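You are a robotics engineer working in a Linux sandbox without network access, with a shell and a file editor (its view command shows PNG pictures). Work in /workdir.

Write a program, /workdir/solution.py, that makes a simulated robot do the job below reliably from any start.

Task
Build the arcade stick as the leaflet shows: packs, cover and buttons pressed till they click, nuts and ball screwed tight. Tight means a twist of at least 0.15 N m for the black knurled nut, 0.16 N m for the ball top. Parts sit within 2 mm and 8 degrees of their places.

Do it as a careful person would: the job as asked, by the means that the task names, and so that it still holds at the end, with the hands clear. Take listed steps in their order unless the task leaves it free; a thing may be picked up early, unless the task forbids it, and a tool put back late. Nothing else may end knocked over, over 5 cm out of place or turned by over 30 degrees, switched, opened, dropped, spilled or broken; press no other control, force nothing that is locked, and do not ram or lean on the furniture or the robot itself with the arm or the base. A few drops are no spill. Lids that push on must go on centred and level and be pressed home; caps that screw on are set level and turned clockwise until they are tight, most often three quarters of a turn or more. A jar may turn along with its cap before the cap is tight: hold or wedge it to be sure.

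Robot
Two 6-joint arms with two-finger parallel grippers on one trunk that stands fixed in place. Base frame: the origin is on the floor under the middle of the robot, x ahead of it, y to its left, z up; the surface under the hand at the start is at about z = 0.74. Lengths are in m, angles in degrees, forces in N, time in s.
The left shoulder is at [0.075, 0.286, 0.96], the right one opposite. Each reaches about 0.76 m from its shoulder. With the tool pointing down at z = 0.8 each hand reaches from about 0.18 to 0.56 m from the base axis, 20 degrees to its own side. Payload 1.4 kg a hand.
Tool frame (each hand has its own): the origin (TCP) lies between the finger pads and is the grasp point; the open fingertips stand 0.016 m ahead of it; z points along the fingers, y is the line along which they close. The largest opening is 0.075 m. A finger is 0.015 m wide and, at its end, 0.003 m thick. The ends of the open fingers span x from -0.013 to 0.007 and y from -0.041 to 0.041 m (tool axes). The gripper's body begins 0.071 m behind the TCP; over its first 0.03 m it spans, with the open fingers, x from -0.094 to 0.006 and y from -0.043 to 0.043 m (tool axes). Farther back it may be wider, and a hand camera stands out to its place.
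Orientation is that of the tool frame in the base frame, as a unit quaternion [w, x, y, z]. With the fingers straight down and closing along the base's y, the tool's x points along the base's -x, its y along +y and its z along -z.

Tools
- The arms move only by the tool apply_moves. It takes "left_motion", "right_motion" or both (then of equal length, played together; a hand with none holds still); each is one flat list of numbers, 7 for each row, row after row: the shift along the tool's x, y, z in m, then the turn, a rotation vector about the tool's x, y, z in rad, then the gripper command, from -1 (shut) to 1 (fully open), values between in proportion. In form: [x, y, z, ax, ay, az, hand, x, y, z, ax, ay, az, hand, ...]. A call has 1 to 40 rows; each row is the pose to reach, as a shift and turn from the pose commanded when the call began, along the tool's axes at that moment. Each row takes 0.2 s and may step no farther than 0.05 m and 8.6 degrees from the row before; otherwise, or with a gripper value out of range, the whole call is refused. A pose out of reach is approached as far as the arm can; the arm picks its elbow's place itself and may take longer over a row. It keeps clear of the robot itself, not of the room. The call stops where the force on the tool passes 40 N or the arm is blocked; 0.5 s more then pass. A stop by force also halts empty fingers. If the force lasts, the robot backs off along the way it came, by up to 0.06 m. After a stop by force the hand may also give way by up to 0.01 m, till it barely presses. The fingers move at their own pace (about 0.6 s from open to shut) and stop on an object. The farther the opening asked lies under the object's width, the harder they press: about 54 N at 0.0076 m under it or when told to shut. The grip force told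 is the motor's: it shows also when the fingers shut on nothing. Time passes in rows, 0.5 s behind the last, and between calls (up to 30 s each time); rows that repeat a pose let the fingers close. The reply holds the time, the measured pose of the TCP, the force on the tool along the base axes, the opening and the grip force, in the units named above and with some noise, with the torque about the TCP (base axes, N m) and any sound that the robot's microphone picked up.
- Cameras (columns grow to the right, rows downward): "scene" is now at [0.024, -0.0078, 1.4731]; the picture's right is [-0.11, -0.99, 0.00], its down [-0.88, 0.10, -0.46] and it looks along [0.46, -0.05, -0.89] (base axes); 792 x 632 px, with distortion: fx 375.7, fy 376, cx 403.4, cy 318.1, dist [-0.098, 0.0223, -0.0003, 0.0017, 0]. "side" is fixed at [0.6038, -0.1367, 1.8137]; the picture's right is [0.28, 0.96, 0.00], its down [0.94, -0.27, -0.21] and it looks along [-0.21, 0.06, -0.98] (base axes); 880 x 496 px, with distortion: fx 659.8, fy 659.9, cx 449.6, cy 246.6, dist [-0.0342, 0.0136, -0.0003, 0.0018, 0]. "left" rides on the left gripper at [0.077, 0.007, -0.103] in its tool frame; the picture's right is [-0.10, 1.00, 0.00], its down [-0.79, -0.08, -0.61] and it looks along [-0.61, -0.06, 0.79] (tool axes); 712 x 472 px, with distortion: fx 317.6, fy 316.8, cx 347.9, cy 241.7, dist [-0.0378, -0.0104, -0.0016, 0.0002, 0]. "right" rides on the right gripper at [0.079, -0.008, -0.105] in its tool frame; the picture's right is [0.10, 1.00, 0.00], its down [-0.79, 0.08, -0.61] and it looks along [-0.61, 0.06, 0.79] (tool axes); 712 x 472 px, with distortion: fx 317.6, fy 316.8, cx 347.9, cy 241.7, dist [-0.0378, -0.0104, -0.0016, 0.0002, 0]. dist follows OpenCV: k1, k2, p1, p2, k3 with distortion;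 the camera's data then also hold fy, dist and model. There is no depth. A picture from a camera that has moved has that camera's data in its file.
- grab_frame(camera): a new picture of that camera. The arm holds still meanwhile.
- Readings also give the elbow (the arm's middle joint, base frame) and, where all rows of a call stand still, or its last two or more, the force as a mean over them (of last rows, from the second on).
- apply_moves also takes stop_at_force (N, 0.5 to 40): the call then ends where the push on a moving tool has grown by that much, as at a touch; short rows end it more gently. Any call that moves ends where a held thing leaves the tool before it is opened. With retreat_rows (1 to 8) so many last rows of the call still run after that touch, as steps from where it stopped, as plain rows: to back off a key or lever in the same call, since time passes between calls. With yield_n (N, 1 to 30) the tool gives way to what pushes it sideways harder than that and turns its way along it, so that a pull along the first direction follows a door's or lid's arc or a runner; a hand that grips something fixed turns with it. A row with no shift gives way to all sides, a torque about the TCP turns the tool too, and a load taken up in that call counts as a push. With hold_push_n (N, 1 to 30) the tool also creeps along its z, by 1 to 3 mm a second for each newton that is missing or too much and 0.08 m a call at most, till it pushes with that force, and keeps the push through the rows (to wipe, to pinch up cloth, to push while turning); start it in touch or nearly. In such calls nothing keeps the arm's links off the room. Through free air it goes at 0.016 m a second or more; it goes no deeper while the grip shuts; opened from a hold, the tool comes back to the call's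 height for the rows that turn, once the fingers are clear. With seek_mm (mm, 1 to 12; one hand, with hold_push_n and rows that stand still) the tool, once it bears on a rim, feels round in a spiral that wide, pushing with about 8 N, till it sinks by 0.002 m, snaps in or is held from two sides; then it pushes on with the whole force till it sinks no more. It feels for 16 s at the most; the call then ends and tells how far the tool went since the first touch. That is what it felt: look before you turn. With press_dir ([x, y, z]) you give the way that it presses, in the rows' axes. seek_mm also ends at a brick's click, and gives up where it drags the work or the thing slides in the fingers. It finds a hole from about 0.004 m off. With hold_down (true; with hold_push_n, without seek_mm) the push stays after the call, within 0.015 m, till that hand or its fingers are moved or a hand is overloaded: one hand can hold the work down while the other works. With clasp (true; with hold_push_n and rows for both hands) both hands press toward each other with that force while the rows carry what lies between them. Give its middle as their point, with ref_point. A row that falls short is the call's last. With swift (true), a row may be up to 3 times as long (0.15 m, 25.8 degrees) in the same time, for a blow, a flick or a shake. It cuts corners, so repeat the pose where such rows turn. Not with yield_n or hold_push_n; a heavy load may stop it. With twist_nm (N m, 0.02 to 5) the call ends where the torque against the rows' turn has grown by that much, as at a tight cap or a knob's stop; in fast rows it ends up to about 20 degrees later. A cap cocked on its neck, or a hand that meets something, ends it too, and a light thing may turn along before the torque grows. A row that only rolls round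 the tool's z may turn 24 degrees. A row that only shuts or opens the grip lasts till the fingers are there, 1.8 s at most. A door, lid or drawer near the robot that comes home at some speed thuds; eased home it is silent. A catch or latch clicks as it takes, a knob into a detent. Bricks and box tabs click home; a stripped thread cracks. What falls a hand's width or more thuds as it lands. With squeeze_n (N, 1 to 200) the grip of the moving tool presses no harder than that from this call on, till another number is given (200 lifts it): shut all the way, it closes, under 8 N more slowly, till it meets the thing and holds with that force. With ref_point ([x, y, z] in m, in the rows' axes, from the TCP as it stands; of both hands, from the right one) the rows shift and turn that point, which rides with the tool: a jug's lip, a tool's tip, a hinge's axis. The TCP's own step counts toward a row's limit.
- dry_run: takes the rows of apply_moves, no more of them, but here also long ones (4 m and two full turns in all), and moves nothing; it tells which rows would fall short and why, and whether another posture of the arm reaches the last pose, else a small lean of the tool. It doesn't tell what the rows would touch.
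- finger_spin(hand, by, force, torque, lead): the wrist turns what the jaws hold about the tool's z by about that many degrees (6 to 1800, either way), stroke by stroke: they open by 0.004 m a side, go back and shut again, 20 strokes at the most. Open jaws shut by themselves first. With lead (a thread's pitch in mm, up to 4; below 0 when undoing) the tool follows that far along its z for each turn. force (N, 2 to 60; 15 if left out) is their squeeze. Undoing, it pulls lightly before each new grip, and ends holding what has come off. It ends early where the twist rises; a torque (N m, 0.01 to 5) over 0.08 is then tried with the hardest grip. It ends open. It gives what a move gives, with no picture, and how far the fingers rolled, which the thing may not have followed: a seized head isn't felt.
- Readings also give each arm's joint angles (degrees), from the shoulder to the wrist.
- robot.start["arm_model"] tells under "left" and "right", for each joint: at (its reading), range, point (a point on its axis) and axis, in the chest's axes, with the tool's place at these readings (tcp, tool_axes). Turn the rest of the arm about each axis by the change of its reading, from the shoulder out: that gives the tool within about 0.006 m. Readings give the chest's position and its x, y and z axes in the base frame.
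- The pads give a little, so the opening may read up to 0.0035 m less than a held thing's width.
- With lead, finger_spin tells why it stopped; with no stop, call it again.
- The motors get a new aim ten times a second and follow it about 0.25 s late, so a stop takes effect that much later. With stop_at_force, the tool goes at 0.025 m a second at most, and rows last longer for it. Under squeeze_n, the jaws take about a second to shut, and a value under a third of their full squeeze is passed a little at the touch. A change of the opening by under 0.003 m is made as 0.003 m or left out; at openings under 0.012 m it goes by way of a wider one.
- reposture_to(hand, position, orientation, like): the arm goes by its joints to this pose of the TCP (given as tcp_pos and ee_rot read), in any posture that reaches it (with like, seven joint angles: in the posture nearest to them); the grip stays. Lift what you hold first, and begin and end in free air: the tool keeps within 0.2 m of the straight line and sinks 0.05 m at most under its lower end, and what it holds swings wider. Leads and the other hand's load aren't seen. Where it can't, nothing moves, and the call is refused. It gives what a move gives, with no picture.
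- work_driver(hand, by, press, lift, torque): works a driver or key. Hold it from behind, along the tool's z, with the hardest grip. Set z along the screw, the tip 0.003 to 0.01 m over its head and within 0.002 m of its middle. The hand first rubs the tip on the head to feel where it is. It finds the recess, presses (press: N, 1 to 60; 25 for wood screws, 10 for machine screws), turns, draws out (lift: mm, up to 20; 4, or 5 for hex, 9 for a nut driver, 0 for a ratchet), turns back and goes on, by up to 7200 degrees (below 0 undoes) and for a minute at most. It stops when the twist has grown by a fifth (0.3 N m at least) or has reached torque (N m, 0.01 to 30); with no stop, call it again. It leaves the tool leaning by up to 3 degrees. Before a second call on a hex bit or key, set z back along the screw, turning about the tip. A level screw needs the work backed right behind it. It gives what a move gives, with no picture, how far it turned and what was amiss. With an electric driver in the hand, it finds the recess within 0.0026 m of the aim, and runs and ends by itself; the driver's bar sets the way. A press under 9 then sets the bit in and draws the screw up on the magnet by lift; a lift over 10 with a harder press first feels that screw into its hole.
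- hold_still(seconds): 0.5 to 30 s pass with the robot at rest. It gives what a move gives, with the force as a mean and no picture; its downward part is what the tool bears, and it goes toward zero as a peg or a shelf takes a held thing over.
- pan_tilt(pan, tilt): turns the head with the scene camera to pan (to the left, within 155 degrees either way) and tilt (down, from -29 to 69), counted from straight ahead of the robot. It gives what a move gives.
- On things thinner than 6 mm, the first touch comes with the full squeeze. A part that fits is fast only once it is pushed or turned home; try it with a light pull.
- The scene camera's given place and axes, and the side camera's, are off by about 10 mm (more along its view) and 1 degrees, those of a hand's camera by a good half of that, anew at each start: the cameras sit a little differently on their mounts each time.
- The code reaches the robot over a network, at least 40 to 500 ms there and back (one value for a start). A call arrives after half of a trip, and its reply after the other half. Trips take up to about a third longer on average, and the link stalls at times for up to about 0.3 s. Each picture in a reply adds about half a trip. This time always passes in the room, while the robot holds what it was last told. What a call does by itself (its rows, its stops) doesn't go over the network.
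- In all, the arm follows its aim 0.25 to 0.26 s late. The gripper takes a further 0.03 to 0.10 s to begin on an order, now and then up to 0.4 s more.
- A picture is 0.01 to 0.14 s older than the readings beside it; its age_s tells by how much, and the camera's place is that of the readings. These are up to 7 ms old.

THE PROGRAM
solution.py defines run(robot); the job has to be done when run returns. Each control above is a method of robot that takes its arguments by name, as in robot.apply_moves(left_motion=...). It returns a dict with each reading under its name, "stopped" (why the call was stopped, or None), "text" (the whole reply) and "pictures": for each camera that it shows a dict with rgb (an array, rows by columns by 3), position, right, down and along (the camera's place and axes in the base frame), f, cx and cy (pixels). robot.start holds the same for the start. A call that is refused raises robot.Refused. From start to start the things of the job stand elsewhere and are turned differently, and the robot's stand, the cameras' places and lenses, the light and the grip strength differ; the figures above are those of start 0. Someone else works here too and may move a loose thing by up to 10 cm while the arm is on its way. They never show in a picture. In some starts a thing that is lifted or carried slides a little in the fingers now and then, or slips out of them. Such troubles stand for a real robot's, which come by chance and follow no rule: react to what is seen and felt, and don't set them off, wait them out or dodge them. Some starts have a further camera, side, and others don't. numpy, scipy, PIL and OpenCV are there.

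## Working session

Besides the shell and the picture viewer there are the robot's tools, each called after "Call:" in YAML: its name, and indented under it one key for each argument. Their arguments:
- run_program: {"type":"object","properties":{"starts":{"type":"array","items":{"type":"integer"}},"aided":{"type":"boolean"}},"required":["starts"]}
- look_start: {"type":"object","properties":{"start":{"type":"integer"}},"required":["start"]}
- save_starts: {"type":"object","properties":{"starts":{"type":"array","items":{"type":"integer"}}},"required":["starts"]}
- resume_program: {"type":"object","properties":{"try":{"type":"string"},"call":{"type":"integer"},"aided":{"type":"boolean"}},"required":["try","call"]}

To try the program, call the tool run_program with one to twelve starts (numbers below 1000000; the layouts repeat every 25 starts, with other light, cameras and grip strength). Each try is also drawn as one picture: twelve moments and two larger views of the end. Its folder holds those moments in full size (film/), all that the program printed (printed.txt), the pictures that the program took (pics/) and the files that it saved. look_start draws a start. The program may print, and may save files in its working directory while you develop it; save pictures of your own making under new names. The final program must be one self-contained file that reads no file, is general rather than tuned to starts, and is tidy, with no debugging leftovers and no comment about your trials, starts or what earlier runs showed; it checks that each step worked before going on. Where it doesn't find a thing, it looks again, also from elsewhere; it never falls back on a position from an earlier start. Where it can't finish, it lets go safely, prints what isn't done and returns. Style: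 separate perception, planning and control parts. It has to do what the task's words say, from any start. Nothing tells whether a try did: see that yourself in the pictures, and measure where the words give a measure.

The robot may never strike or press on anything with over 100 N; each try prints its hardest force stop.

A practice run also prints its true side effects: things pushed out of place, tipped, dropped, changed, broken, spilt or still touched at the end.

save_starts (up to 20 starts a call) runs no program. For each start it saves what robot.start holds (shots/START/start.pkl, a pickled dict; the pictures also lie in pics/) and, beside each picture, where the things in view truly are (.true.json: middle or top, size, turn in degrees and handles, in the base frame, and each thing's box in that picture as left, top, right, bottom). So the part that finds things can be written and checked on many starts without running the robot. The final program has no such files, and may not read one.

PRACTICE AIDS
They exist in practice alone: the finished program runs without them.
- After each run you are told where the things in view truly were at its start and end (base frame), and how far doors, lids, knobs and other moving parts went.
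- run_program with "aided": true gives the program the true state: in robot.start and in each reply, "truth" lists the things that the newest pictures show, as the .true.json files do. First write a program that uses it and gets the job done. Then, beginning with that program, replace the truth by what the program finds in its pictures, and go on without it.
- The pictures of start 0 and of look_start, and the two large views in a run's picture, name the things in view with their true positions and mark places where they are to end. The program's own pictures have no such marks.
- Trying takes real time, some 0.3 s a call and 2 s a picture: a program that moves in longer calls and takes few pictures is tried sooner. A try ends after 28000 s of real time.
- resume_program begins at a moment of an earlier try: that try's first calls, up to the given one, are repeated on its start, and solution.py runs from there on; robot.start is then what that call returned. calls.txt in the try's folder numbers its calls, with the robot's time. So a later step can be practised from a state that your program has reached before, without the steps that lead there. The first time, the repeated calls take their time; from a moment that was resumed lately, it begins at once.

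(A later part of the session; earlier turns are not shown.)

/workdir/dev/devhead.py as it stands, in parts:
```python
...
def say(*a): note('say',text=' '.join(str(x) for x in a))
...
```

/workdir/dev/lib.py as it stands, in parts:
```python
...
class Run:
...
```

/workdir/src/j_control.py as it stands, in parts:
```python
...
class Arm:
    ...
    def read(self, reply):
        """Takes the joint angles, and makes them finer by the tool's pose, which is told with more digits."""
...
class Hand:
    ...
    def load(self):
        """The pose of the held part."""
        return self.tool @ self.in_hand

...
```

View /workdir/runs/014_start351/film.png

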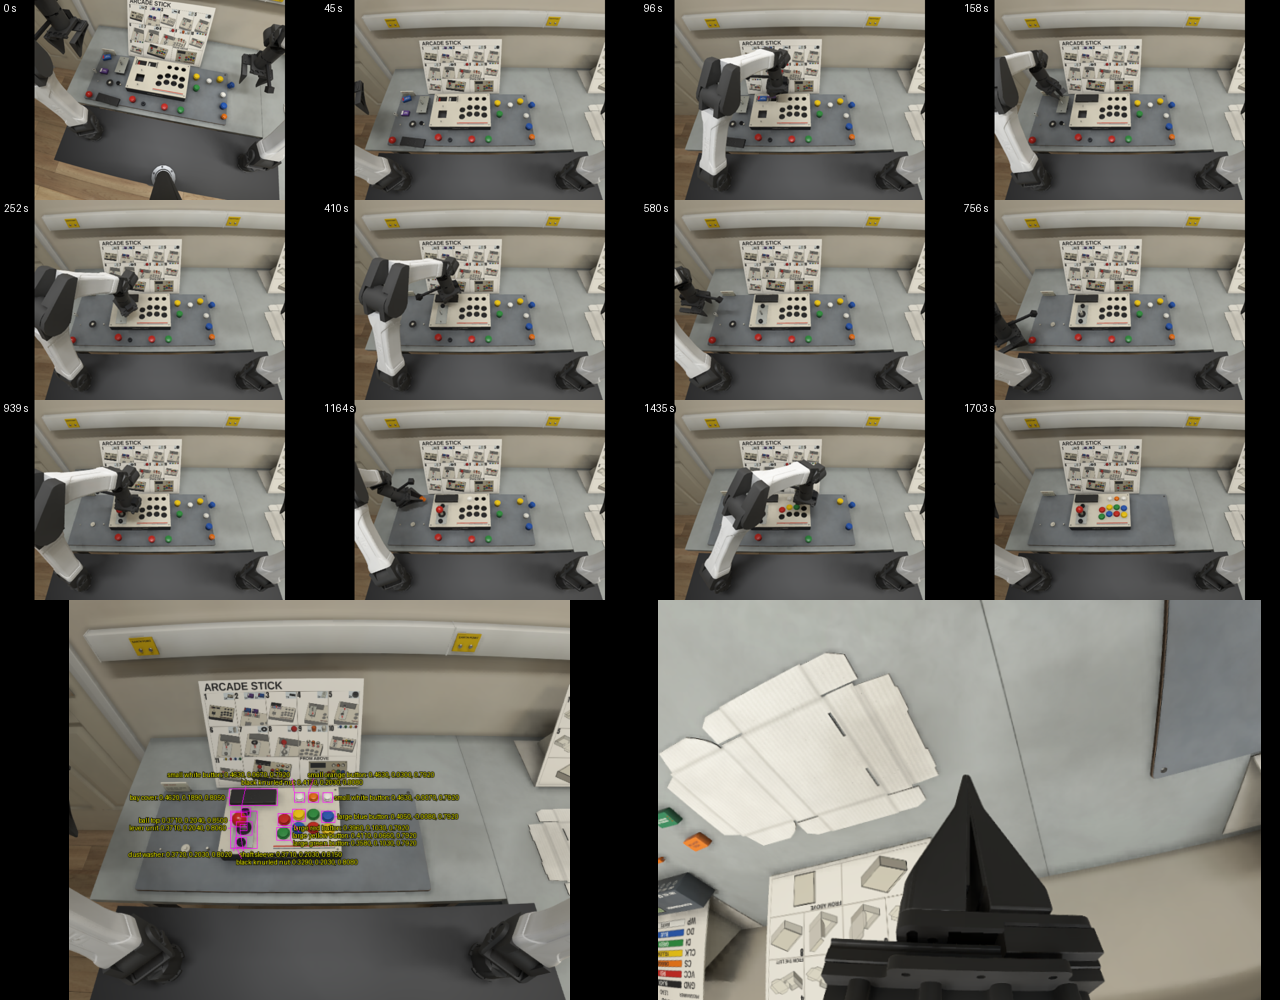

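```bash
cd /workdir && cat runs/014_start351/say.txt | cut -c1-170 | sed -n '211,400p' | sed 's/stopped in row.*left the tool.*/HELD LEFT/'
```

```text
300 718s   done shaft sleeve fast False
300 718s ===== 7 dust washer cpu 32
302 720s identify dust washer -> dust washer views 1 score 1.66 tilt 1 slant 24 [-0.17 -0.39  1.32] [328.91 363.52 759.07]
302 720s take dust washer left cost 1.2 lean 1 width 0.038 skew 0
304 722s identify dust washer -> dust washer views 2 score 1.43 tilt 3 slant 29 [ 0.01 -0.    0.27] [328.92 363.52 759.34]
305 726s at grasp [-0.37 -0.92  0.55 -0.08  0.08  0.02]
306 728s gripped 0.0366 50.8 0.038
308 729s held dust washer evidence 1.04 (1.04) support 0.72 47 [-1.13  0.   -0.28  0.33  2.08 -0.01]
308 729s hover cost 1.3 lean 2
310 732s held dust washer evidence 0.93 (0.93) support 0.66 47 [-0.06 -0.02  0.12  0.25  0.12 -0.01]
311 737s lowered to 24.3 [-1.68 -1.78 24.19  0.34  0.45 -0.31] [0.5, 1.2, 0.8]
312 742s lowered to 15.7 [-0.11 -1.79 15.38 -0.04  0.09 -0.26] [0.9, -0.5, 0.5]
313 747s lowered to 7.0 [-1.3  -1.43  5.45  0.18  0.39 -0.24] [-1.6, -0.2, 0.7]
317 751s seated dust washer evidence 0.96 support 0.69 65 [-0.47  0.53  0.21  0.51 -0.69 -0.  ]
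317 751s SEATED dust washer
317 751s   truth [([0.371, 0.203, 0.802], -88.0, 0)]
317 751s   done dust washer fast False
317 751s ===== 8 ball top cpu 33
319 754s identify ball top -> ball top views 1 score 1.69 tilt 0 slant 23 [ 0.27 -2.12  2.73] [240.09 447.27 764.32]
319 754s bore False -0.00 shown 998 turned 0 tilt 0 [ 0.01  0.01 -0.03]
321 756s identify ball top -> ball top views 2 score 1.70 tilt 0 slant 33 [0.16 0.58 0.34] [240.25 447.85 764.66]
321 756s bore False -0.00 shown 999 turned 0 tilt 0 [ 0.18 -0.04  0.37]
321 756s take ball top left cost 0.0 lean 0 width 0.035 skew 0
323 758s identify ball top -> ball top views 3 score 1.68 tilt 3 slant 30 [ 0.09 -0.23 -0.02] [240.34 447.62 764.64]
323 758s bore False -0.00 shown 1001 turned 0 tilt 0 [ 0.14  0.05 -0.35]
324 763s at grasp [ 0.34 -1.39  0.09  0.01 -0.14 -0.17]
325 764s gripped 0.0333 50.8 0.035
327 765s held ball top evidence 0.71 (0.71) support 0.76 27 [-0.4   0.07  0.53 -0.01  0.    0.  ]
330 774s bore True 1.60 shown 999 turned 2 tilt 75 [0.17 0.94 1.43]
331 776s hover cost 0.0 lean 2
333 782s held ball top evidence 0.72 (0.72) support 0.77 28 [ 0.34 -0.04 -0.45 -0.01  0.   -0.  ]
334 787s lowered to 2.0 [-0.46 -0.49  6.88 -0.04 -0.11 -0.28] [0.6, 0.6, 5.6]
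337 798s pull 1.1512426693918165 [-0.1, 1.3, -12.6]
340 801s screw left sweep 240.0 lean 0
344 814s stroke lag [-0.42 -1.11  0.5  -0.57 -0.48 -1.05] work 0.55 [-0.13, -0.02, 0.1] [0.4, 0.3, -0.3] 0.0337 [-0.48 -0.98 -0.22]
345 824s stroke lag [-0.51 -1.24  0.65 -0.87 -0.43 -1.28] work 0.66 [-0.08, -0.22, 0.08] [-0.4, -0.6, -2.7] 0.0337 [-0.69 -0.21 -0.3 ]
346 833s stroke lag [-0.44 -1.12  0.58 -0.81 -0.51 -0.84] work 0.54 [-0.01, 0.06, 0.04] [2.6, -1.6, 0.1] 0.0337 [-0.41 -0.23 -0.01]
347 843s stroke lag [-0.31 -1.15  0.74 -1.03 -0.16 -0.8 ] work 0.57 [-0.07, -0.1, 0.09] [1.7, -0.6, -0.3] 0.0337 [-0.41 -0.25  0.32]
348 852s stroke lag [-0.31 -1.06  0.53 -0.76 -0.12 -0.67] work 0.48 [0.07, 0.09, 0.07] [2.9, 0.0, -1.0] 0.0337 [-0.32 -0.15 -0.01]
349 861s stroke lag [-0.39 -1.02  0.59 -0.97 -0.19 -0.55] work 0.47 [-0.01, -0.06, 0.06] [-1.6, -0.7, 0.8] 0.0333 [-0.74 -0.33  0.42]
350 870s stroke lag [-0.58 -1.    0.74 -1.26 -0.11 -1.08] work 0.61 [-0.09, -0.2, 0.05] [-1.1, -0.5, -0.3] 0.0333 [-1.6  -1.09  1.02]
351 880s stroke lag [-0.44 -0.94  0.67 -1.01 -0.26 -0.78] work 0.52 [-0.02, -0.1, 0.02] [-0.4, -0.6, 0.2] 0.0333 [-0.43 -0.42  1.19]
352 880s   truth [([0.371, 0.203, 0.85], -39.0, 0)]
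353 889s    >> apply_moves HELD LEFT
353 889s MISHAP the left arm was stopped: HELD LEFT
355 892s ===== 8 ball top cpu 35
355 892s screw left sweep 240.0 lean 0
360 905s    >> apply_moves HELD LEFT
360 905s MISHAP the left arm was stopped: HELD LEFT
362 908s ===== 8 ball top cpu 35
362 908s screw left sweep 240.0 lean 0
367 921s    >> apply_moves HELD LEFT
367 921s MISHAP the left arm was stopped: HELD LEFT
369 924s ===== 8 ball top cpu 36
369 924s screw left sweep 240.0 lean 0
374 939s    >> apply_moves HELD LEFT
374 939s MISHAP the left arm was stopped: HELD LEFT
376 942s GAVE UP carry_out
376 942s ===== 9 white button cpu 36
380 948s identify white button -> white button views 1 score 1.81 tilt 0 slant 24 [-6.2   2.75  1.71] [ 438.17 -152.79  762.54]
380 948s identify yellow button -> yellow button views 1 score 1.85 tilt 0 slant 37 [-1.11  0.61  0.07] [ 462.34 -210.25  762.57]
380 948s identify yellow button -> yellow button views 1 score 1.94 tilt 0 slant 32 [-1.17 -0.51  0.04] [450.49 -84.08 762.54]
380 948s take white button right cost 0.6 lean 15 width 0.027 skew 0
382 950s identify white button -> white button views 2 score 1.93 tilt 0 slant 18 [ 0.05  0.07 -0.12] [ 438.22 -152.72  762.42]
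382 950s identify white button -> white button views 1 score 1.44 tilt 0 slant 35 [-5.4   4.5   1.62] [ 372.81 -230.15  762.46]
383 956s at grasp [ 0.16 -1.18 -2.37 -0.49 -0.75  0.73]
384 958s at grasp [ 0.2  -0.76 -3.7  -0.64 -0.5   0.52]
385 961s at grasp [ 0.68 -0.35 -3.18 -0.51 -0.73  0.76]
386 962s gripped 0.0255 50.7 0.027
388 963s held white button evidence 1.36 (1.36) support 0.60 79 [ 0.23 -0.18 -0.55  0.04  1.    0.01]
388 963s set down [319.3  -92.64 777.47] cost 5.9 lean 14 tilt 0
394 972s identify white button -> white button views 1 score 1.95 tilt 0 slant 25 [-1.27 -1.58  0.31] [316.51 -95.91 762.52]
394 972s identify green button -> green button views 1 score 1.37 tilt 0 slant 41 [-1.49 -0.49  0.05] [383.61 -91.45 762.55]
395 976s take white button left cost -0.3 lean 0 width 0.027 skew 0
397 982s identify white button -> white button views 2 score 2.00 tilt 0 slant 26 [ 0.18 -0.17 -0.2 ] [316.69 -96.08 762.33]
397 982s identify green button -> green button views 1 score 1.93 tilt 3 slant 25 [-0.14 -0.07  0.04] [250.23 -30.36 762.54]
398 987s at grasp [ 0.4  -1.04  1.38 -0.15 -0.46 -0.04]
399 988s gripped 0.0255 51.8 0.027
401 989s held white button evidence 1.47 (1.47) support 0.66 92 [ 1.62 -0.14 -1.06  0.52  0.3   0.07]
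401 989s hover cost 0.1 lean 7
403 995s held white button evidence 1.38 (1.38) support 0.59 92 [ 0.58 -0.02 -1.01  0.23  0.02  0.03]
404 1000s lowered to 17.5 [ 0.4  -0.44 20.6  -0.1  -0.25 -0.17] [1.3, -1.6, 1.5]
405 1005s lowered to 10.0 [0.97 0.24 8.19 0.16 0.17 0.18] [1.5, -1.3, -0.1]
407 1007s press left lean 0
410 1014s    >> apply_moves None heard: snap
410 1014s push 14 [-1.55 -0.18 -4.42 -0.1   0.56  0.01] [0.4, -0.7, 15.2]
412 1016s   done white button fast True
412 1016s ===== 10 orange button cpu 40
415 1022s identify orange button -> orange button views 1 score 1.83 tilt 0 slant 25 [-0.38  0.45  0.04] [ 258.55 -242.4   762.54]
415 1022s identify blue button -> blue button views 1 score 1.62 tilt 0 slant 39 [-1.51  0.6  -0.01] [ 313.22 -236.92  762.49]
417 1025s identify orange button -> orange button views 2 score 1.89 tilt 0 slant 34 [-0.01  0.01  0.02] [ 258.54 -242.39  762.56]
417 1025s take orange button right cost 0.1 lean 7 width 0.027 skew 0
419 1028s identify orange button -> orange button views 3 score 1.83 tilt 0 slant 24 [-0.08  0.05  0.01] [ 258.46 -242.34  762.57]
420 1032s at grasp [ 1.75 -1.03 -5.22 -0.57 -0.57  0.73]
421 1035s at grasp [ 0.98 -2.84 -3.56 -0.61 -0.41  0.72]
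422 1038s at grasp [ 1.2  -2.76 -4.51 -0.44 -0.44  0.72]
423 1039s gripped 0.0255 50.8 0.027
425 1040s held orange button evidence 0.85 (0.85) support 0.46 80 [-0.    0.12  0.23 -0.15  2.95 -0.01]
425 1040s set down [316.87 -88.95 776.73] cost 5.7 lean 5 tilt 0
431 1050s identify orange button -> orange button views 1 score 1.89 tilt 0 slant 26 [ 0.08 -1.07  0.16] [318.37 -97.44 762.6 ]
432 1053s take orange button left cost -0.3 lean 0 width 0.027 skew 0
434 1058s identify orange button -> orange button views 2 score 1.98 tilt 1 slant 26 [ 0.03 -0.05  0.  ] [318.39 -97.48 762.6 ]
435 1063s at grasp [ 1.85 -1.41  3.55 -0.42 -0.25 -0.11]
436 1066s at grasp [ 0.28  0.48  0.07  0.03 -0.18 -0.1 ]
437 1067s gripped 0.0255 51.1 0.027
439 1068s held orange button evidence 0.73 (0.73) support 0.36 95 [ 0.83 -0.23 -0.08 -0.39 -0.92 -0.  ]
439 1068s hover cost 0.0 lean 1
441 1072s held orange button evidence 0.62 (0.56) support 0.32 89 [-1.99 -0.21 -0.93 -0.24 -9.73 -0.03]
441 1072s hover cost 0.2 lean 11
443 1078s held orange button evidence 0.67 (0.67) support 0.32 87 [ 0.08 -0.13  0.1  -0.19  0.02 -0.04]
444 1083s lowered to 17.5 [-1.05 -1.71 19.35  0.19 -0.37 -0.25] [2.5, -2.0, 2.9]
445 1088s lowered to 10.0 [ 0.44  0.05 18.82  0.11 -0.5  -0.23] [2.2, -1.8, 5.2]
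446 1089s hover cost 0.2 lean 11
448 1090s held orange button evidence 0.72 (0.71) support 0.37 64 [ -3.03  -0.05  -1.95  -0.03 -19.71  -0.01]
448 1090s hover cost 1.7 lean 30
450 1093s held orange button evidence 0.66 (0.66) support 0.32 64 [-0.23 -0.07  0.12 -0.07 -0.3  -0.04]
451 1098s lowered to 17.5 [-2.09 -1.32 19.64  0.31 -0.1  -0.28] [-0.5, 0.9, 1.5]
452 1103s lowered to 10.0 [-0.58  0.16 19.06  0.74 -0.4  -0.2 ] [-1.4, 0.9, 4.0]
453 1104s hover cost 1.7 lean 31
455 1105s held orange button evidence 0.62 (0.62) support 0.30 62 [-0.15 -0.04  0.15 -0.04 -0.23 -0.03]
456 1110s lowered to 17.5 [ 0.15 -0.27 20.84  0.03 -0.11 -0.13] [1.7, -2.0, 1.5]
457 1115s lowered to 10.0 [-0.39  0.96 19.19  0.58 -0.45 -0.24] [-0.8, -0.5, 3.0]
458 1116s hover cost 1.6 lean 31
460 1118s held orange button evidence 0.63 (0.63) support 0.31 62 [-0.18 -0.01  0.22 -0.   -0.32 -0.  ]
461 1123s lowered to 17.5 [-0.16 -0.32 19.88 -0.18 -0.28  0.02] [-0.1, 2.6, 1.5]
462 1128s lowered to 10.0 [ 0.53  0.97 19.04  0.6  -0.7   0.05] [1.4, -3.7, 2.9]
463 1129s hover cost 1.6 lean 31
465 1130s held orange button evidence 0.67 (0.67) support 0.33 61 [-0.17 -0.01  0.16 -0.01 -0.33 -0.  ]
466 1135s lowered to 17.5 [-0.48 -0.95 19.9   0.18  0.03 -0.21] [1.5, -2.0, 1.4]
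467 1140s lowered to 10.0 [-0.12  0.05 18.71  0.63 -0.65 -0.25] [-1.3, -0.1, 3.7]
468 1141s hover cost 1.5 lean 32
470 1142s held orange button evidence 0.65 (0.65) support 0.33 60 [-0.14  0.02  0.15  0.02 -0.22  0.01]
471 1147s lowered to 17.5 [-0.17 -0.32 19.47  0.06 -0.17 -0.16] [0.6, -1.8, 2.9]
472 1152s lowered to 10.0 [-0.87  0.85 17.92  0.82 -0.55 -0.36] [-2.7, 3.2, 3.4]
473 1153s MISHAP the orange button did not go in
475 1156s ===== 10 orange button cpu 45
475 1156s set down [457.87 330.82 780.38] cost 6.5 lean 32 tilt 0
481 1170s identify orange button -> orange button views 1 score 2.00 tilt 0 slant 20 [ -0.68 -15.17   0.02] [459.24 313.34 762.41]
481 1170s take orange button left cost -0.3 lean 0 width 0.027 skew 0
483 1172s identify orange button -> orange button views 2 score 1.85 tilt 1 slant 28 [ 0.84  0.79 -2.4 ] [460.08 314.13 760.01]
484 1177s at grasp [-0.32 -1.15  1.09  0.08  0.1  -0.1 ]
485 1178s gripped 0.0255 50.9 0.027
487 1179s held orange button evidence 1.30 (1.30) support 0.57 93 [ 0.84 -0.08 -1.46  0.33 -1.15  0.01]
487 1179s hover cost 0.0 lean 1
489 1186s held orange button evidence 1.10 (1.10) support 0.50 93 [ 0.37 -0.02 -0.71 -0.12  0.03 -0.01]
490 1191s lowered to 17.5 [-1.77 -1.36 12.33  0.09 -0.03 -0.18] [-0.9, 0.3, 0.8]
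491 1196s lowered to 10.0 [-1.08 -1.37  9.77 -0.33  0.27  0.12] [-0.2, 0.2, 0.3]
493 1199s press left lean 0
496 1205s    >> apply_moves None heard: snap
496 1205s push 14 [-1.49 -0.01 -4.65  0.07  0.61 -0.04] [-2.7, 1.3, 13.8]
498 1207s   done orange button fast True
498 1207s ===== 11 white button cpu 47
501 1214s identify white button -> white button views 1 score 1.83 tilt 0 slant 24 [ 0.08 -0.37  0.11] [ 372.89 -230.51  762.56]
501 1214s take white button right cost -0.1 lean 7 width 0.027 skew 0
503 1216s identify white button -> white button views 2 score 1.82 tilt 0 slant 23 [ 0.15  0.07 -0.15] [ 373.04 -230.45  762.42]
503 1216s take white button right cost 0.9 lean 7 width 0.027 skew 0
505 1218s identify white button -> white button views 3 score 1.89 tilt 0 slant 23 [-0.06 -0.03 -0.03] [ 372.98 -230.48  762.39]
505 1218s take white button right cost 0.9 lean 7 width 0.027 skew 0
507 1221s identify white button -> white button views 3 score 1.79 tilt 0 slant 23 [-0.58 -0.2  -0.13] [ 372.4  -230.67  762.26]
507 1221s take white button right cost 0.9 lean 7 width 0.027 skew 0
509 1223s identify white button -> white button views 3 score 1.89 tilt 0 slant 24 [ 0.08 -0.03 -0.07] [ 372.48 -230.7   762.19]
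510 1227s at grasp [ 1.12 -2.15 -3.53 -0.64 -0.54  0.51]
511 1230s at grasp [ 1.51 -1.54 -3.72 -0.62 -0.64  0.81]
512 1233s at grasp [ 1.11 -1.02 -4.03 -0.67 -0.58  0.89]
513 1234s gripped 0.0255 50.7 0.027
515 1235s held white button evidence 1.09 (1.09) support 0.52 82 [ 0.37 -0.08 -0.33 -0.1   0.89 -0.01]
515 1235s set down [318.96 -92.19 776.78] cost 5.8 lean 7 tilt 0
521 1243s identify white button -> white button views 1 score 1.77 tilt 0 slant 24 [-7.15 -3.84  0.84] [313.59 -95.42 762.52]
522 1247s take white button left cost -0.3 lean 0 width 0.027 skew 0
524 1251s identify white button -> white button views 2 score 1.55 tilt 4 slant 28 [ 2.21 -1.56 -4.23] [315.8  -96.98 758.29]
524 1251s take white button left cost 0.8 lean 4 width 0.027 skew 0
526 1254s identify white button -> white button views 3 score 0.91 tilt 2 slant 33 [-0.25  0.37  0.72] [315.55 -96.61 759.01]
527 1258s at grasp [ 2.86 -2.08  1.55 -0.53 -0.61 -0.06]
528 1261s at grasp [ 1.09 -1.81  2.41 -0.43 -0.3  -0.05]
529 1264s at grasp [ 0.11  1.03  1.28  0.07 -0.03 -0.11]
530 1265s gripped 0.0255 50.4 0.027
532 1266s held white button evidence 1.14 (1.14) support 0.52 95 [ 1.04 -0.2  -0.23  0.12  2.12  0.  ]
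532 1266s hover cost 0.1 lean 2
534 1270s held white button evidence 1.14 (1.14) support 0.53 96 [ 0.18  0.06 -0.28  0.12  0.39 -0.  ]
535 1275s lowered to 17.5 [-0.01 -0.47 16.17 -0.18 -0.16 -0.22] [2.9, -1.6, 0.3]
536 1280s lowered to 10.0 [-0.52 -1.08  9.81 -0.09  0.01 -0.23] [3.0, -2.8, 0.6]
538 1283s press left lean 0
541 1289s    >> apply_moves None heard: snap
541 1289s push 14 [ 0.26  1.31 -4.06  0.3   0.07  0.11] [4.4, -2.7, 14.9]
543 1291s   done white button fast True
543 1291s ===== 12 red button cpu 52
545 1294s identify red button -> red button views 1 score 1.88 tilt 3 slant 23 [ 0.32  0.81 -1.2 ] [250.21  49.81 761.32]
545 1294s take red button left cost -0.3 lean 3 width 0.033 skew 0
547 1297s identify red button -> red button views 2 score 1.53 tilt 1 slant 27 [-0.63 -0.06  1.16] [249.58  49.75 762.47]
548 1302s at grasp [-0.32  0.58 -1.15 -0.08  0.06  0.02]
```

```bash
cd /workdir && cat > dev/brief.py <<'E'
import sys,glob,re
for d in sorted(glob.glob('/workdir/runs/'+sys.argv[1]+'*')):
    out=[]; cur=None
    for l in open(d+'/say.txt'):
        p=l.split()
        if '=====' in l:
            if cur!=p[3]: cur=p[3]; out.append(' |%s@%s'%(cur,p[1][:-1]))
        elif 'MISHAP' in l:
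            m=l.split('MISHAP')[1]
            out.append(' '+next((v for k,v in [('left the tool','H'),('did not go in','I'),('slid','S'),('no hand can take','T'),('missed','M'),('no longer','W'),('was found','F'),('right way','R'),('has left','L'),('not on its seat','N')] if k in m),'['+m.strip()[:40]+']'))
        elif 'GAVE' in l: out.append(' XX')
        elif 'CRASH' in l: out.append(' CRASH')
        elif 'NOT SEATED' in l: out.append(' ns')
        elif 'END' in l: out.append(' END@'+p[1])
    print(d.split('start')[-1],''.join(out))
E
python3 dev/brief.py 014
```

```text
350  |0@51 |1@122 |2@188 |3@253 |4@294 H H H H XX |5@489 M W M ns |6@914 ns |7@972 T I M I XX |8@1189 I H ns |9@1730 I I S I XX |10@2039 I S I I XX |11@2374 I I I I XX |12@2676 I I I I XX |13@3126 I I I I XX |14@3476 I T S I XX |15@3735 I S I I XX |16@4040 T I T I XX |17@4284 I I I I XX |18@4663 I I I I XX |19@5036 I I I T XX END@5383s
351  |0@41 |1@79 |2@107 |3@153 |4@187 H H H H XX |5@427 |6@574 I |7@718 |8@751 H H H H XX |9@942 |10@1016 I |11@1207 |12@1291 |13@1329 |14@1405 |15@1441 |16@1519 |17@1556 |18@1604 |19@1646 END@1703s
352  |0@48 |1@141 |2@173 F F F W XX |3@626 |4@664 T |5@898 T |6@1168 |7@1217 |8@1259 H H H H XX |9@1473 S T S T XX |10@1801 |11@1885 S S T T XX |12@2535 |13@2591 T |14@2703 T |15@2966 |16@3012 |17@3071 |18@3137 |19@3244 END@3297s
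353  |0@47 |1@89 W |2@135 W W F W XX |3@399 |4@483 ns |5@660 |6@837 |7@924 |8@969 |9@1152 |10@1204 |11@1242 |12@1281 |13@1325 |14@1368 |15@1423 |16@1470 I |17@1623 |18@1674 |19@1718 M END@1930s
354  |0@48 |1@130 |2@165 W |3@263 |4@316 ns |5@496 I I M H XX |6@919 I I I |7@1447 |8@1491 ns |9@1787 S R R R XX |10@2396 I I I I XX |11@2937 R R R T XX |12@3577 S T T T XX |13@4019 R T H R XX |14@4504 I S R I XX |15@4985 T T T T XX |16@5319 I I I I XX |17@5883 T T T T XX |18@6096 I I I I XX |19@6480 R R T T XX END@6827s
355  |0@49 |1@84 |2@116 |3@162 |4@199 H H H H XX |5@420 ns |6@627 S |7@710 I I T M XX |8@894 I I I I XX |9@1516 I I I I XX |10@1880 I I I I XX |11@2347 I I I I XX |12@2683 I I I I XX |13@3021 I I I I XX |14@3396 I I I M XX |15@3733 I I I I XX |16@4048 I I I I XX |17@4400 I I I I XX |18@4766 I I I I XX |19@5125 I I I I XX END@5490s
356  |0@44 |1@84 |2@112 |3@153 |4@187 H H H H XX |5@369 I I I I XX |6@842 ns |7@952 I T M M XX |8@1073 I I I I XX |9@1744 I T S W XX |10@1949 ns |11@2096 I |12@2265 |13@2321 |14@2361 |15@2399 |16@2455 |17@2491 |18@2533 M M |19@2625 END@2682s
357  |0@41 |1@78 |2@117 |3@161 |4@199 H |5@440 T |6@673 F ns |7@877 T |8@929 H H H H XX |9@1216 T I T R XX |10@1592 R T T R XX |11@2069 T W T T XX |12@2371 M M M T XX |13@2568 T M R R XX |14@2966 I I I R XX |15@3556 T R R T XX |16@3950 M T T T XX |17@4166 T M M T XX |18@4388 [the right arm was stopped: out of reach] |19@4484 END@4535s
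358  |0@51 |1@137 |2@210 I W W W XX |3@380 L |4@450 |5@676 |6@835 T I I ns |7@1316 |8@1367 F H |9@1759 T W T S XX |10@2103 T T R T XX |11@2523 T T T W XX |12@2759 T T T |13@2925 |14@2968 |15@3028 |16@3079 |17@3134 |18@3184 |19@3250 END@3305s
359  |0@45 |1@79 |2@106 |3@143 |4@175 T H H H XX |5@351 T T T T XX |6@434 |7@475 T |8@526 H H H H XX |9@812 I I T I XX |10@1106 I I I I XX |11@1421 I I I I XX |12@1729 |13@1830 I |14@1977 M I I I XX |15@2226 M I T I XX |16@2466 I |17@2622 I I |18@2848 I I I I XX |19@3172 M I I I XX END@3443s
360  |0@44 |1@78 |2@128 |3@193 |4@239 T T T T XX |5@367 T T T |6@735 ns |7@779 |8@831 H H H H XX |9@1017 S I |10@1204 |11@1245 S |12@1350 |13@1406 |14@1454 |15@1526 |16@1584 M |17@1679 |18@1754 H |19@1841 END@1887s
361  |0@47 |1@88 |2@119 |3@160 |4@193 H H H H XX |5@451 H H H H XX |6@704 S S |7@837 T |8@891 T T T T XX |9@923 T T |10@1009 T R R R XX |11@1444 I R |12@1858 |13@1904 |14@1984 R R R R XX |15@2522 R T R R XX |16@3047 |17@3094 |18@3142 R S T R XX |19@3763 END@3853s
```

```bash
cd /workdir && cat > dev/t_case.py <<'E'
exec(open('/workdir/dev/lib.py').read())
for d in sorted(glob.glob('/workdir/runs/'+sys.argv[1]+'*')):
    r=Run(d); last=None; out=[]
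    for l in r.L:
        if l['tag']=='truth':
            for t in l['truth']:
                if 'lever' in t['name'] and t['centre'][2]>.80 and t['centre'][2]<.808 or 'battery' in t['name'] and abs(t['centre'][2]-.799)<.002:
                    k=t['name'][:3]; v=np.r_[np.array(t['centre'][:2])*1000,t['yaw']]
                    last=last or {}
                    if k not in last or abs(v-last[k]).max()>1.9: out.append((l['call'],k,v)); last[k]=v
    print(d[-3:],' '.join('%d:%s%s'%(c,k,v.astype(int).tolist()) for c,k,v in out)[:900])
E
python3 dev/t_case.py 014; python3 -c "
import pickle;L=pickle.load(open('runs/014_start350/log.pkl','rb'));print([l for l in L if l['tag']=='truth'][5]['truth'][:2]); print(set(t['name'] for l in L if l['tag']=='truth' for t in l['truth']))"
```

```text
350 66:bat[463, 13, -90] 144:lev[374, 3, -90] 183:lev[372, 3, -90] 291:bat[463, 15, -90] 301:lev[382, 5, -77] 301:bat[468, 37, -77]
351 54:bat[463, 213, -90] 106:lev[373, 203, -90] 187:lev[371, 203, -90] 205:bat[461, 214, -90]
352 70:bat[563, 213, -90] 344:lev[473, 203, -90]
353 53:bat[563, 13, -91] 271:lev[474, 2, -90]
354 68:bat[563, 13, -90] 148:lev[474, 2, 90] 602:lev[494, -6, 86] 602:bat[585, -1, -94] 614:lev[497, -5, 86] 614:bat[587, -1, -94] 644:bat[589, -1, -94] 1117:lev[499, -5, 86]
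355 50:bat[463, 163, -90] 105:lev[373, 152, -90] 164:lev[371, 153, -90] 164:bat[461, 164, -90] 214:lev[369, 153, -89] 224:lev[373, 161, -75] 224:bat[457, 195, -75] 821:bat[459, 195, -75]
356 52:bat[463, 113, -90] 107:lev[374, 102, -90] 163:lev[372, 103, -90] 195:lev[393, 95, -94] 195:bat[484, 98, -95]
357 52:bat[613, 63, -90] 116:lev[523, 53, -90]
358 70:bat[613, 13, -90] 213:lev[524, 2, -90] 260:lev[522, 2, -89] 638:bat[613, 15, -90]
359 52:bat[463, 113, -90] 104:lev[374, 102, -90] 143:lev[372, 103, -90] 1312:bat[463, 115, -90]
360 52:bat[463, 63, -90] 135:lev[373, 52, -90]
361 52:bat[513, 163, -90] 106:lev[424, 152, -90] 172:lev[422, 153, -90] 197:bat[511, 164, -90] 220:lev[419, 152, -89] 240:bat[509, 164, -89] 1899:bat[511, 164, -90]
[{'name': 'lever unit', 'centre': [0.445, 0.125, 0.782], 'size': [0.054, 0.104, 0.069], 'yaw': -90.0, 'tilt': 0, 'foot_top_z': [0.748, 0.817]}, {'name': 'shaft sleeve', 'centre': [0.262, -0.114, 0.762], 'size': [0.014, 0.014, 0.029], 'yaw': 94.0, 'tilt': 0, 'foot_top_z': [0.748, 0.777]}]
{'large green button', 'black knurled nut', 'large yellow button', 'small orange button', 'large red button', 'encoder module', 'small white button', 'battery pack', 'lever unit', 'large blue button', 'shaft sleeve', 'ball top', 'dust washer', 'bay cover'}
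```

```bash
cd /workdir && cat src/f_calibration.py src/e_pictures.py
```

```text
# ======================================================================================================================
# Perception: the case, and the arms' calibration against it
# ======================================================================================================================

LOOSE_BELIEF = belief(30, 10)
POSE_NOISE = np.diag(np.r_[[0.4 * MM] * 3, [0.08 * DEG] * 3] ** 2)


def local_contrast(image, free):
    def smooth(width):
        return cv2.GaussianBlur(image * free, (0, 0), width) / (cv2.GaussianBlur(free, (0, 0), width) + 1e-4)
    return np.clip(smooth(1) - smooth(5), -0.5, 0.5) * free


def search_case(picture, free, guess, reach, yaws, lifts=(0.0,)):
    """Matches the pattern of the case's holes in a view from above that is made from the picture."""
    cell, half = 2 * MM, np.array([58, 85])
    pattern = np.full(2 * half + 1, 0.4, np.float32)
    for index, outline in enumerate([CASE_RIM] + CASE_HOLES[:-2]):
        cv2.fillConvexPoly(pattern, np.round((outline * MM / cell + half)[:, ::-1] * 16).astype(np.int32),
                           float(index == 0), shift=4)
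    pattern = local_contrast(pattern, np.ones_like(pattern))
    extra = int(reach / cell)
    xs, ys = (np.arange(-n - extra, n + extra + 1) * cell for n in half)
    plane = grid(xs, ys, [0.0]).reshape(len(xs), len(ys), 3)
    grey, found = np.log(picture.light.mean(-1) + 0.02) / 2, []
    for yaw, lift in itertools.product(yaws, lifts):
        frame = guess @ turn(Z, yaw) @ shift(z=lift)
        pixels = picture.project(carry(frame, plane))
        view = local_contrast(sample(grey, pixels), picture.is_free(pixels, free).astype(np.float32))
        scores = cv2.matchTemplate(view, pattern, cv2.TM_CCORR)
        row, column = np.unravel_index(scores.argmax(), scores.shape)
        found.append((scores.max(), frame @ shift((row - extra) * cell, (column - extra) * cell)))
    return max(found, key=lambda item: item[0])[1]


def fit_case(picture, free, guess, reaches=(8, 5, 3, 2, 2)):
    fit = fit_pose(CASE_FACE, [(picture, free)], guess, LOOSE_BELIEF, reaches=reaches)
    return fit if fit.support > 0.55 and fit.count > 70 else None


def camera_from_case(picture, fit, case):
    """The camera's pose that puts the fitted case at its known place, and the covariance of that pose."""
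    lever = np.eye(6)
    lever[:3, 3:] = np.cross(np.eye(3), picture.eye - place_of(fit.frame)).T
    covariance = lever @ np.linalg.inv(fit.information + LOOSE_BELIEF) @ lever.T
    return case @ inverse(fit.frame) @ picture.camera, covariance


def fit_fingers(picture, tool, opening):
    """Where the fingers truly are in the hand's camera; `tool` is where they are told to be."""
    shape, free = finger_outline(opening), picture.free
    starts = [moved(tool, depth * axis_of(picture.camera)) for depth in np.arange(-20, 21, 4) * MM]
    _, frame = max((best_shift(shape, picture, free, start, 28, 1.5) for start in starts), key=lambda item: item[0])
    return fit_pose(shape, [(picture, free)], frame, belief(8, 0.6), pose(tool[:3, :3], place_of(frame)), (4, 3, 2, 2, 2))


class Calibration:
    """Where one arm's fingers and camera truly are for a reading of its joints.

    The terms are the joints' zero errors, their give under load and their play, and small poses of the shoulder,
    the fingers and the camera. They are fitted to all that the hand's camera has seen of the case and the fingers.
    """

    POSE_UNITS = np.array([MM] * 3 + [DEG] * 3)
    EXPECTED = np.r_[np.zeros(6), [0.07, 0.04, 0.08, 0.33, 0.42, 0.3], [-0.14, -0.04, -0.01, -0.03, -0.07, -0.04],
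                     -0.8 * DEG * np.eye(6)[4], np.zeros(12)]
    SPREADS = np.r_[[1, 1, 1, 3, 3, 3], [0.02, 0.03, 0.04, 0.12, 0.12, 0.1], [0.02] * 6,
                    [18, 15, 5, 0.4, 0.5, 0.8] * POSE_UNITS, [1, 1, 1, 0.2, 0.2, 0.2] * POSE_UNITS,
                    [5, 5, 8, 0.5, 0.5, 0.5] * POSE_UNITS]

    def __init__(self, hand, told_mount):
        self.hand, self.told_mount = hand, told_mount
        self.terms = self.EXPECTED.copy()
        self.sightings, self.finger_sightings = [], []

    def footing(self, terms):
        return about(shoulder_of(self.hand), twist(terms[..., 18:24]))

    def mount(self, terms=None):
        return self.told_mount @ twist((self.terms if terms is None else terms)[..., 30:36])

    def tool(self, joints, travel=0.0, terms=None):
        """`travel` tells which way each joint last went, from -1 to 1."""
        terms = self.terms if terms is None else terms
        true = joints + terms[..., :6] + terms[..., 6:12] * gravity_torques(self.hand, joints) + terms[..., 12:18] * travel
        return self.footing(terms) @ chain(self.hand, true)[0] @ twist(terms[..., 24:30])

    def joints(self, tool, exact=True):
        true = solve_joints(self.hand, inverse(self.footing(self.terms)) @ tool @ inverse(twist(self.terms[24:30])))
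        joints = true - self.terms[:6]
        return joints - self.terms[6:12] * gravity_torques(self.hand, np.nan_to_num(joints)) if exact else joints

    def add_fingers(self, picture, fit):
        root = np.linalg.cholesky(fit.information + belief(50, 20)).T
        self.finger_sightings.append((picture.camera, fit.frame, root))
        self.refit()

    def add_camera(self, joints, travel, camera, covariance):
        root = np.linalg.cholesky(np.linalg.inv(covariance + POSE_NOISE)).T
        self.sightings = self.sightings[:24] + self.sightings[24:][-30:] + [(joints, travel, camera, root)]
        self.refit()

    def misfits(self, terms):
        """Groups of whitened misfits, for each row of `terms`."""
        groups = [offset_of(camera @ inverse(self.mount(terms)), fingers) @ root.T
                  for camera, fingers, root in self.finger_sightings]
        groups = np.stack(groups, 1) if groups else np.zeros((len(terms), 0, 6))
        if self.sightings:
            joints, travel, cameras, roots = map(np.array, zip(*self.sightings))
            predicted = self.tool(joints, travel, terms[:, None]) @ self.mount(terms[:, None])
            groups = np.concatenate([groups, (roots @ offset_of(predicted, cameras)[..., None])[..., 0]], 1)
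        return groups

    def refit(self):
        probes = np.vstack([np.zeros(36), np.eye(36)]) * 1e-3 * self.SPREADS
        for rounds in range(8):
            groups = self.misfits(self.terms + probes)
            weights = np.ones(groups.shape[1]) if rounds == 0 else 1 / np.sqrt(1 + dot(groups[0], groups[0]) / 30)
            groups = (groups * weights[:, None]).reshape(len(probes), -1)
            slopes = (groups[1:] - groups[0]) / 1e-3
            step = -np.linalg.solve(slopes @ slopes.T + np.eye(36),
                                    slopes @ groups[0] + (self.terms - self.EXPECTED) / self.SPREADS)
            self.terms = self.terms + step * self.SPREADS
            if rounds and abs(step).max() < 0.02:
                break


# ======================================================================================================================
# Perception: pictures and edge fitting
# ======================================================================================================================

LINEAR_LIGHT = ((np.arange(256) / 255.0) ** 2.2).astype(np.float32)
DARK_NOISE = 0.004
CLEAR_EDGE = 0.035


def sample(image, pixels, mode=cv2.INTER_LINEAR, border=cv2.BORDER_REPLICATE):
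    pixels = np.asarray(pixels, np.float32)
    flat = pixels.reshape(-1, pixels.shape[-2], 2) if pixels.ndim > 2 else pixels[None]
    if not flat.size:
        return np.zeros(pixels.shape[:-1] + image.shape[2:], image.dtype)
    return cv2.remap(image, flat, None, mode, borderMode=border).reshape(pixels.shape[:-1] + image.shape[2:])


class Picture:
    """One picture, the pose of its camera, and which of its pixels show the scene unhindered."""

    def __init__(self, data):
        self.rgb = np.ascontiguousarray(data["rgb"], np.uint8)
        axes = np.array([data["right"], data["down"], data["along"]]).T
        self.told = pose(Rotation.from_matrix(axes).as_matrix(), data["position"])
        self.camera = self.told
        self.focal = np.array([data["f"], data.get("fy", data["f"])])
        self.centre = np.array([data["cx"], data["cy"]])
        self.lens = np.array(data.get("dist", np.zeros(5)), float)
        self.light = cv2.GaussianBlur(LINEAR_LIGHT[self.rgb], (0, 0), 0.7)
        self.free = np.zeros(self.rgb.shape[:2], np.uint8)
        self.free[4:-4, 4:-4] = 1

    @property
    def eye(self):
        return place_of(self.camera)

    def project(self, points):
        local = (points - self.eye) @ self.camera[:3, :3]
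        flat = np.clip(local[..., :2] / np.maximum(local[..., 2:], 1e-3), -20, 20)
        x, y = np.clip(flat[..., 0], -1.6, 1.6), np.clip(flat[..., 1], -1.6, 1.6)
        square = np.minimum(x * x + y * y, 2.6)
        k1, k2, p1, p2 = self.lens[:4]
        skew = np.stack([2 * p1 * x * y + p2 * (square + 2 * x * x), p1 * (square + 2 * y * y) + 2 * p2 * x * y], -1)
        return (flat * (1 + k1 * square + k2 * square ** 2)[..., None] + skew) * self.focal + self.centre

    def rays(self, pixels):
        matrix = np.array([[self.focal[0], 0, self.centre[0]], [0, self.focal[1], self.centre[1]], [0, 0, 1]])
        flat = cv2.undistortPointsIter(np.array(pixels, float).reshape(-1, 1, 2), matrix, self.lens, None, None,
                                       (cv2.TERM_CRITERIA_COUNT, 20, 0))[:, 0]
        return unit(swing(self.camera, np.c_[flat, np.ones(len(flat))]))

    def on_level(self, pixels, z):
        rays = self.rays(pixels)
        return self.eye + rays * ((z - self.eye[2]) / np.minimum(rays[:, 2], -0.02))[:, None]

    def pixel_size(self, point):
        return norm(point - self.eye) / self.focal[0]

    def is_free(self, pixels, free=None):
        return sample(self.free if free is None else free, pixels, cv2.INTER_NEAREST, cv2.BORDER_CONSTANT) > 0

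    def without(self, hulls, margin=2):
        """The free pixels, less those that the given convex pieces cover."""
        free = self.free.copy()
        for hull in hulls:
            hull = hull[(hull - self.eye) @ axis_of(self.camera) > 0.005]
            if len(hull) > 2:
                outline = cv2.convexHull(np.round(self.project(hull)).astype(np.int32))
                cv2.fillConvexPoly(free, outline, 0)
                cv2.polylines(free, [outline], True, 0, 2 * margin)
        return free

    def edge_lines(self, shape, frame):
        """The shape's edges in view, their points, their pixels and the outward direction across each."""
        edges = shape.seen_from(carry(inverse(frame), self.eye))
        local = edges["point"] + 0.1 * MM * np.stack([0 * edges["point"], edges["tangent"], edges["outward"]])
        points = carry(frame, local)
        pixels, along, outward = self.project(points)
        across = unit(along - pixels)[:, ::-1] * [1, -1]
        across *= np.where(dot(outward - pixels, across) < 0, -1, 1)[:, None]
        return edges, points[0], pixels, across

    def edge_strength(self, edges, pixels, across, steps):
        """The change of colour at each half-pixel step across each edge, and its contrast of the expected sort."""
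        steps = np.r_[steps[0] - [1, 0.5], steps, steps[-1] + [0.5, 1]]
        line, along = pixels[:, None] + steps[:, None] * across[:, None], across[:, None, ::-1] * [1, -1]
        profile = (sample(self.light, line - along) + sample(self.light, line) + sample(self.light, line + along)) / 3
        inside, outside = profile[:, :-4], profile[:, 4:]
        return norm(inside - outside), contrast_of(inside, outside, edges["tint"][:, None])

    def find_edges(self, edges, pixels, across, reach):
        """How far from each predicted pixel the edge lies, and how clear it is, from 0 to 1."""
        steps = np.arange(-reach - 0.5, reach + 0.51, 0.5)
        strength, contrast = self.edge_strength(edges, pixels, across, steps)
        before, middle, after = strength[:, :-2], strength[:, 1:-1], strength[:, 2:]
        contrast = np.where((middle >= before) & (middle > after), np.maximum(contrast[:, 1:-1], 0), 0)
        best = (np.sqrt(contrast) * np.exp(-(steps[1:-1] / reach) ** 2)).argmax(1)
        rows = np.arange(len(best))
        before, middle, after, contrast = (values[rows, best] for values in (before, middle, after, contrast))
        offsets = steps[best + 1] + np.clip(0.25 * (before - after) / np.minimum(before - 2 * middle + after, -1e-9), -0.5, 0.5)
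        return offsets, clearness(contrast)


def contrast_of(inside, outside, tints):
    """The contrast in the sense of each tint; without a tint, in either sense of brightness."""
    fall = np.log((inside + DARK_NOISE) / (outside + DARK_NOISE))
    return np.where(tints.any(-1), dot(fall, tints), abs(fall.mean(-1)))


def clearness(contrast):
    contrast = np.maximum(contrast - CLEAR_EDGE, 0)
    return contrast / (contrast + 2 * CLEAR_EDGE)


@dataclass
class Fit:
    frame: np.ndarray
    information: np.ndarray
    support: float
    count: int
    evidence: float = 0.0


def offset_of(frame, reference):
    """The shift and the turn, both in the outer axes, that take `reference` to `frame`."""
    return np.concatenate([place_of(frame) - place_of(reference), untwist(frame @ inverse(reference))[..., 3:]], -1)


def nudged(frame, step):
    return pose(rotation_of(step[3:]) @ frame[:3, :3], place_of(frame) + step[:3])


def belief(shifts, turns, axes=np.eye(4)):
    """An information matrix from spreads in mm and degrees along the axes of a frame."""
    spreads = np.r_[np.broadcast_to(shifts, 3) * MM, np.broadcast_to(turns, 3) * DEG]
    both = np.kron(np.eye(2), axes[:3, :3])
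    return both @ np.diag(spreads ** -2.0) @ both.T


def fit_pose(shape, views, frame, prior, expected=None, reaches=(5, 3, 2, 2)):
    """Pulls a shape onto the edges in `views`, pairs of a picture and its free pixels, against a prior."""
    expected = frame if expected is None else expected
    for reach in reaches:
        slopes, misses, clears, outer = [], [], [], []
        for picture, free in views:
            edges, points, pixels, across = picture.edge_lines(shape, frame)
            shown = picture.is_free(pixels, free)
            if shown.sum() < 4:
                continue
            edges, points, pixels, across = edges[shown], points[shown], pixels[shown], across[shown]
            offsets, clear = picture.find_edges(edges, pixels, across, reach)
            slope = dot(picture.project(points + 1e-5 * np.eye(3)[:, None]) - pixels, across).T / 1e-5
            slopes.append(np.c_[slope, np.cross(points - place_of(frame), slope)])
            misses.append(offsets)
            clears.append(clear)
            outer.append((edges["sort"] == MARK) & ((edges["piece"] >= 0) | (not shape.pieces)))
        if not slopes:
            return Fit(frame, np.zeros((6, 6)), 0.0, 0)
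        slopes, misses, clears, outer = map(np.concatenate, (slopes, misses, clears, outer))
        worth = np.where(outer, 1, 0.6)
        step, strayed = np.zeros(6), offset_of(frame, expected)
        for tolerance in (reach, reach / 2, reach / 4, reach / 4):
            trust = worth * clears / (1 + ((misses - slopes @ step) / tolerance) ** 2) ** 2 / max(1.0, reach / 3) ** 2
            information = slopes.T @ (slopes * trust[:, None])
            step = np.linalg.solve(information + prior, slopes.T @ (trust * misses) - prior @ strayed)
        frame = nudged(frame, step)
    agreement = clears * np.exp(-0.5 * ((misses - slopes @ step) / 0.7) ** 2)
    evidence = 0.4 + (agreement - np.where(outer, 0.4, 0.2)).sum() / (outer.sum() + 5)
    return Fit(frame, information, worth @ agreement / worth.sum(), len(misses), evidence)


def best_shift(shape, picture, free, frame, reach, stride=2.0):
    """Slides the shape's edges over the picture; gives the best score and the pose that goes with it."""
    edges, _, pixels, across = picture.edge_lines(shape, frame)
    every = max(1, len(edges) // 70)
    edges, pixels, across = edges[::every], pixels[::every], across[::every]
    steps = np.arange(-(reach // stride), reach // stride + 1) * stride
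    shifts = grid(steps, steps)
    places = pixels + shifts[:, None]
    spread = max(1.0, 0.7 * stride) * across
    inside, outside = sample(picture.light, places - spread), sample(picture.light, places + spread)
    contrast = contrast_of(inside, outside, edges["tint"]) * np.where(edges["tint"].any(1), 1, 0.5)
    shown = picture.is_free(places, free)
    scores = (np.clip(contrast, -0.1, 0.6) * shown).sum(1) / np.maximum(shown.sum(1), 0.5 * len(edges) + 1)
    best = scores.argmax()
    return scores[best], slid(picture, frame, shifts[best])


def slid(picture, frame, pixels):
    """The pose swung round the camera so that it shows that many pixels farther on."""
    origin = picture.project(place_of(frame))
    old, new = picture.rays([origin, origin + pixels])
    return moved(frame, (new - old) * norm(place_of(frame) - picture.eye))
```

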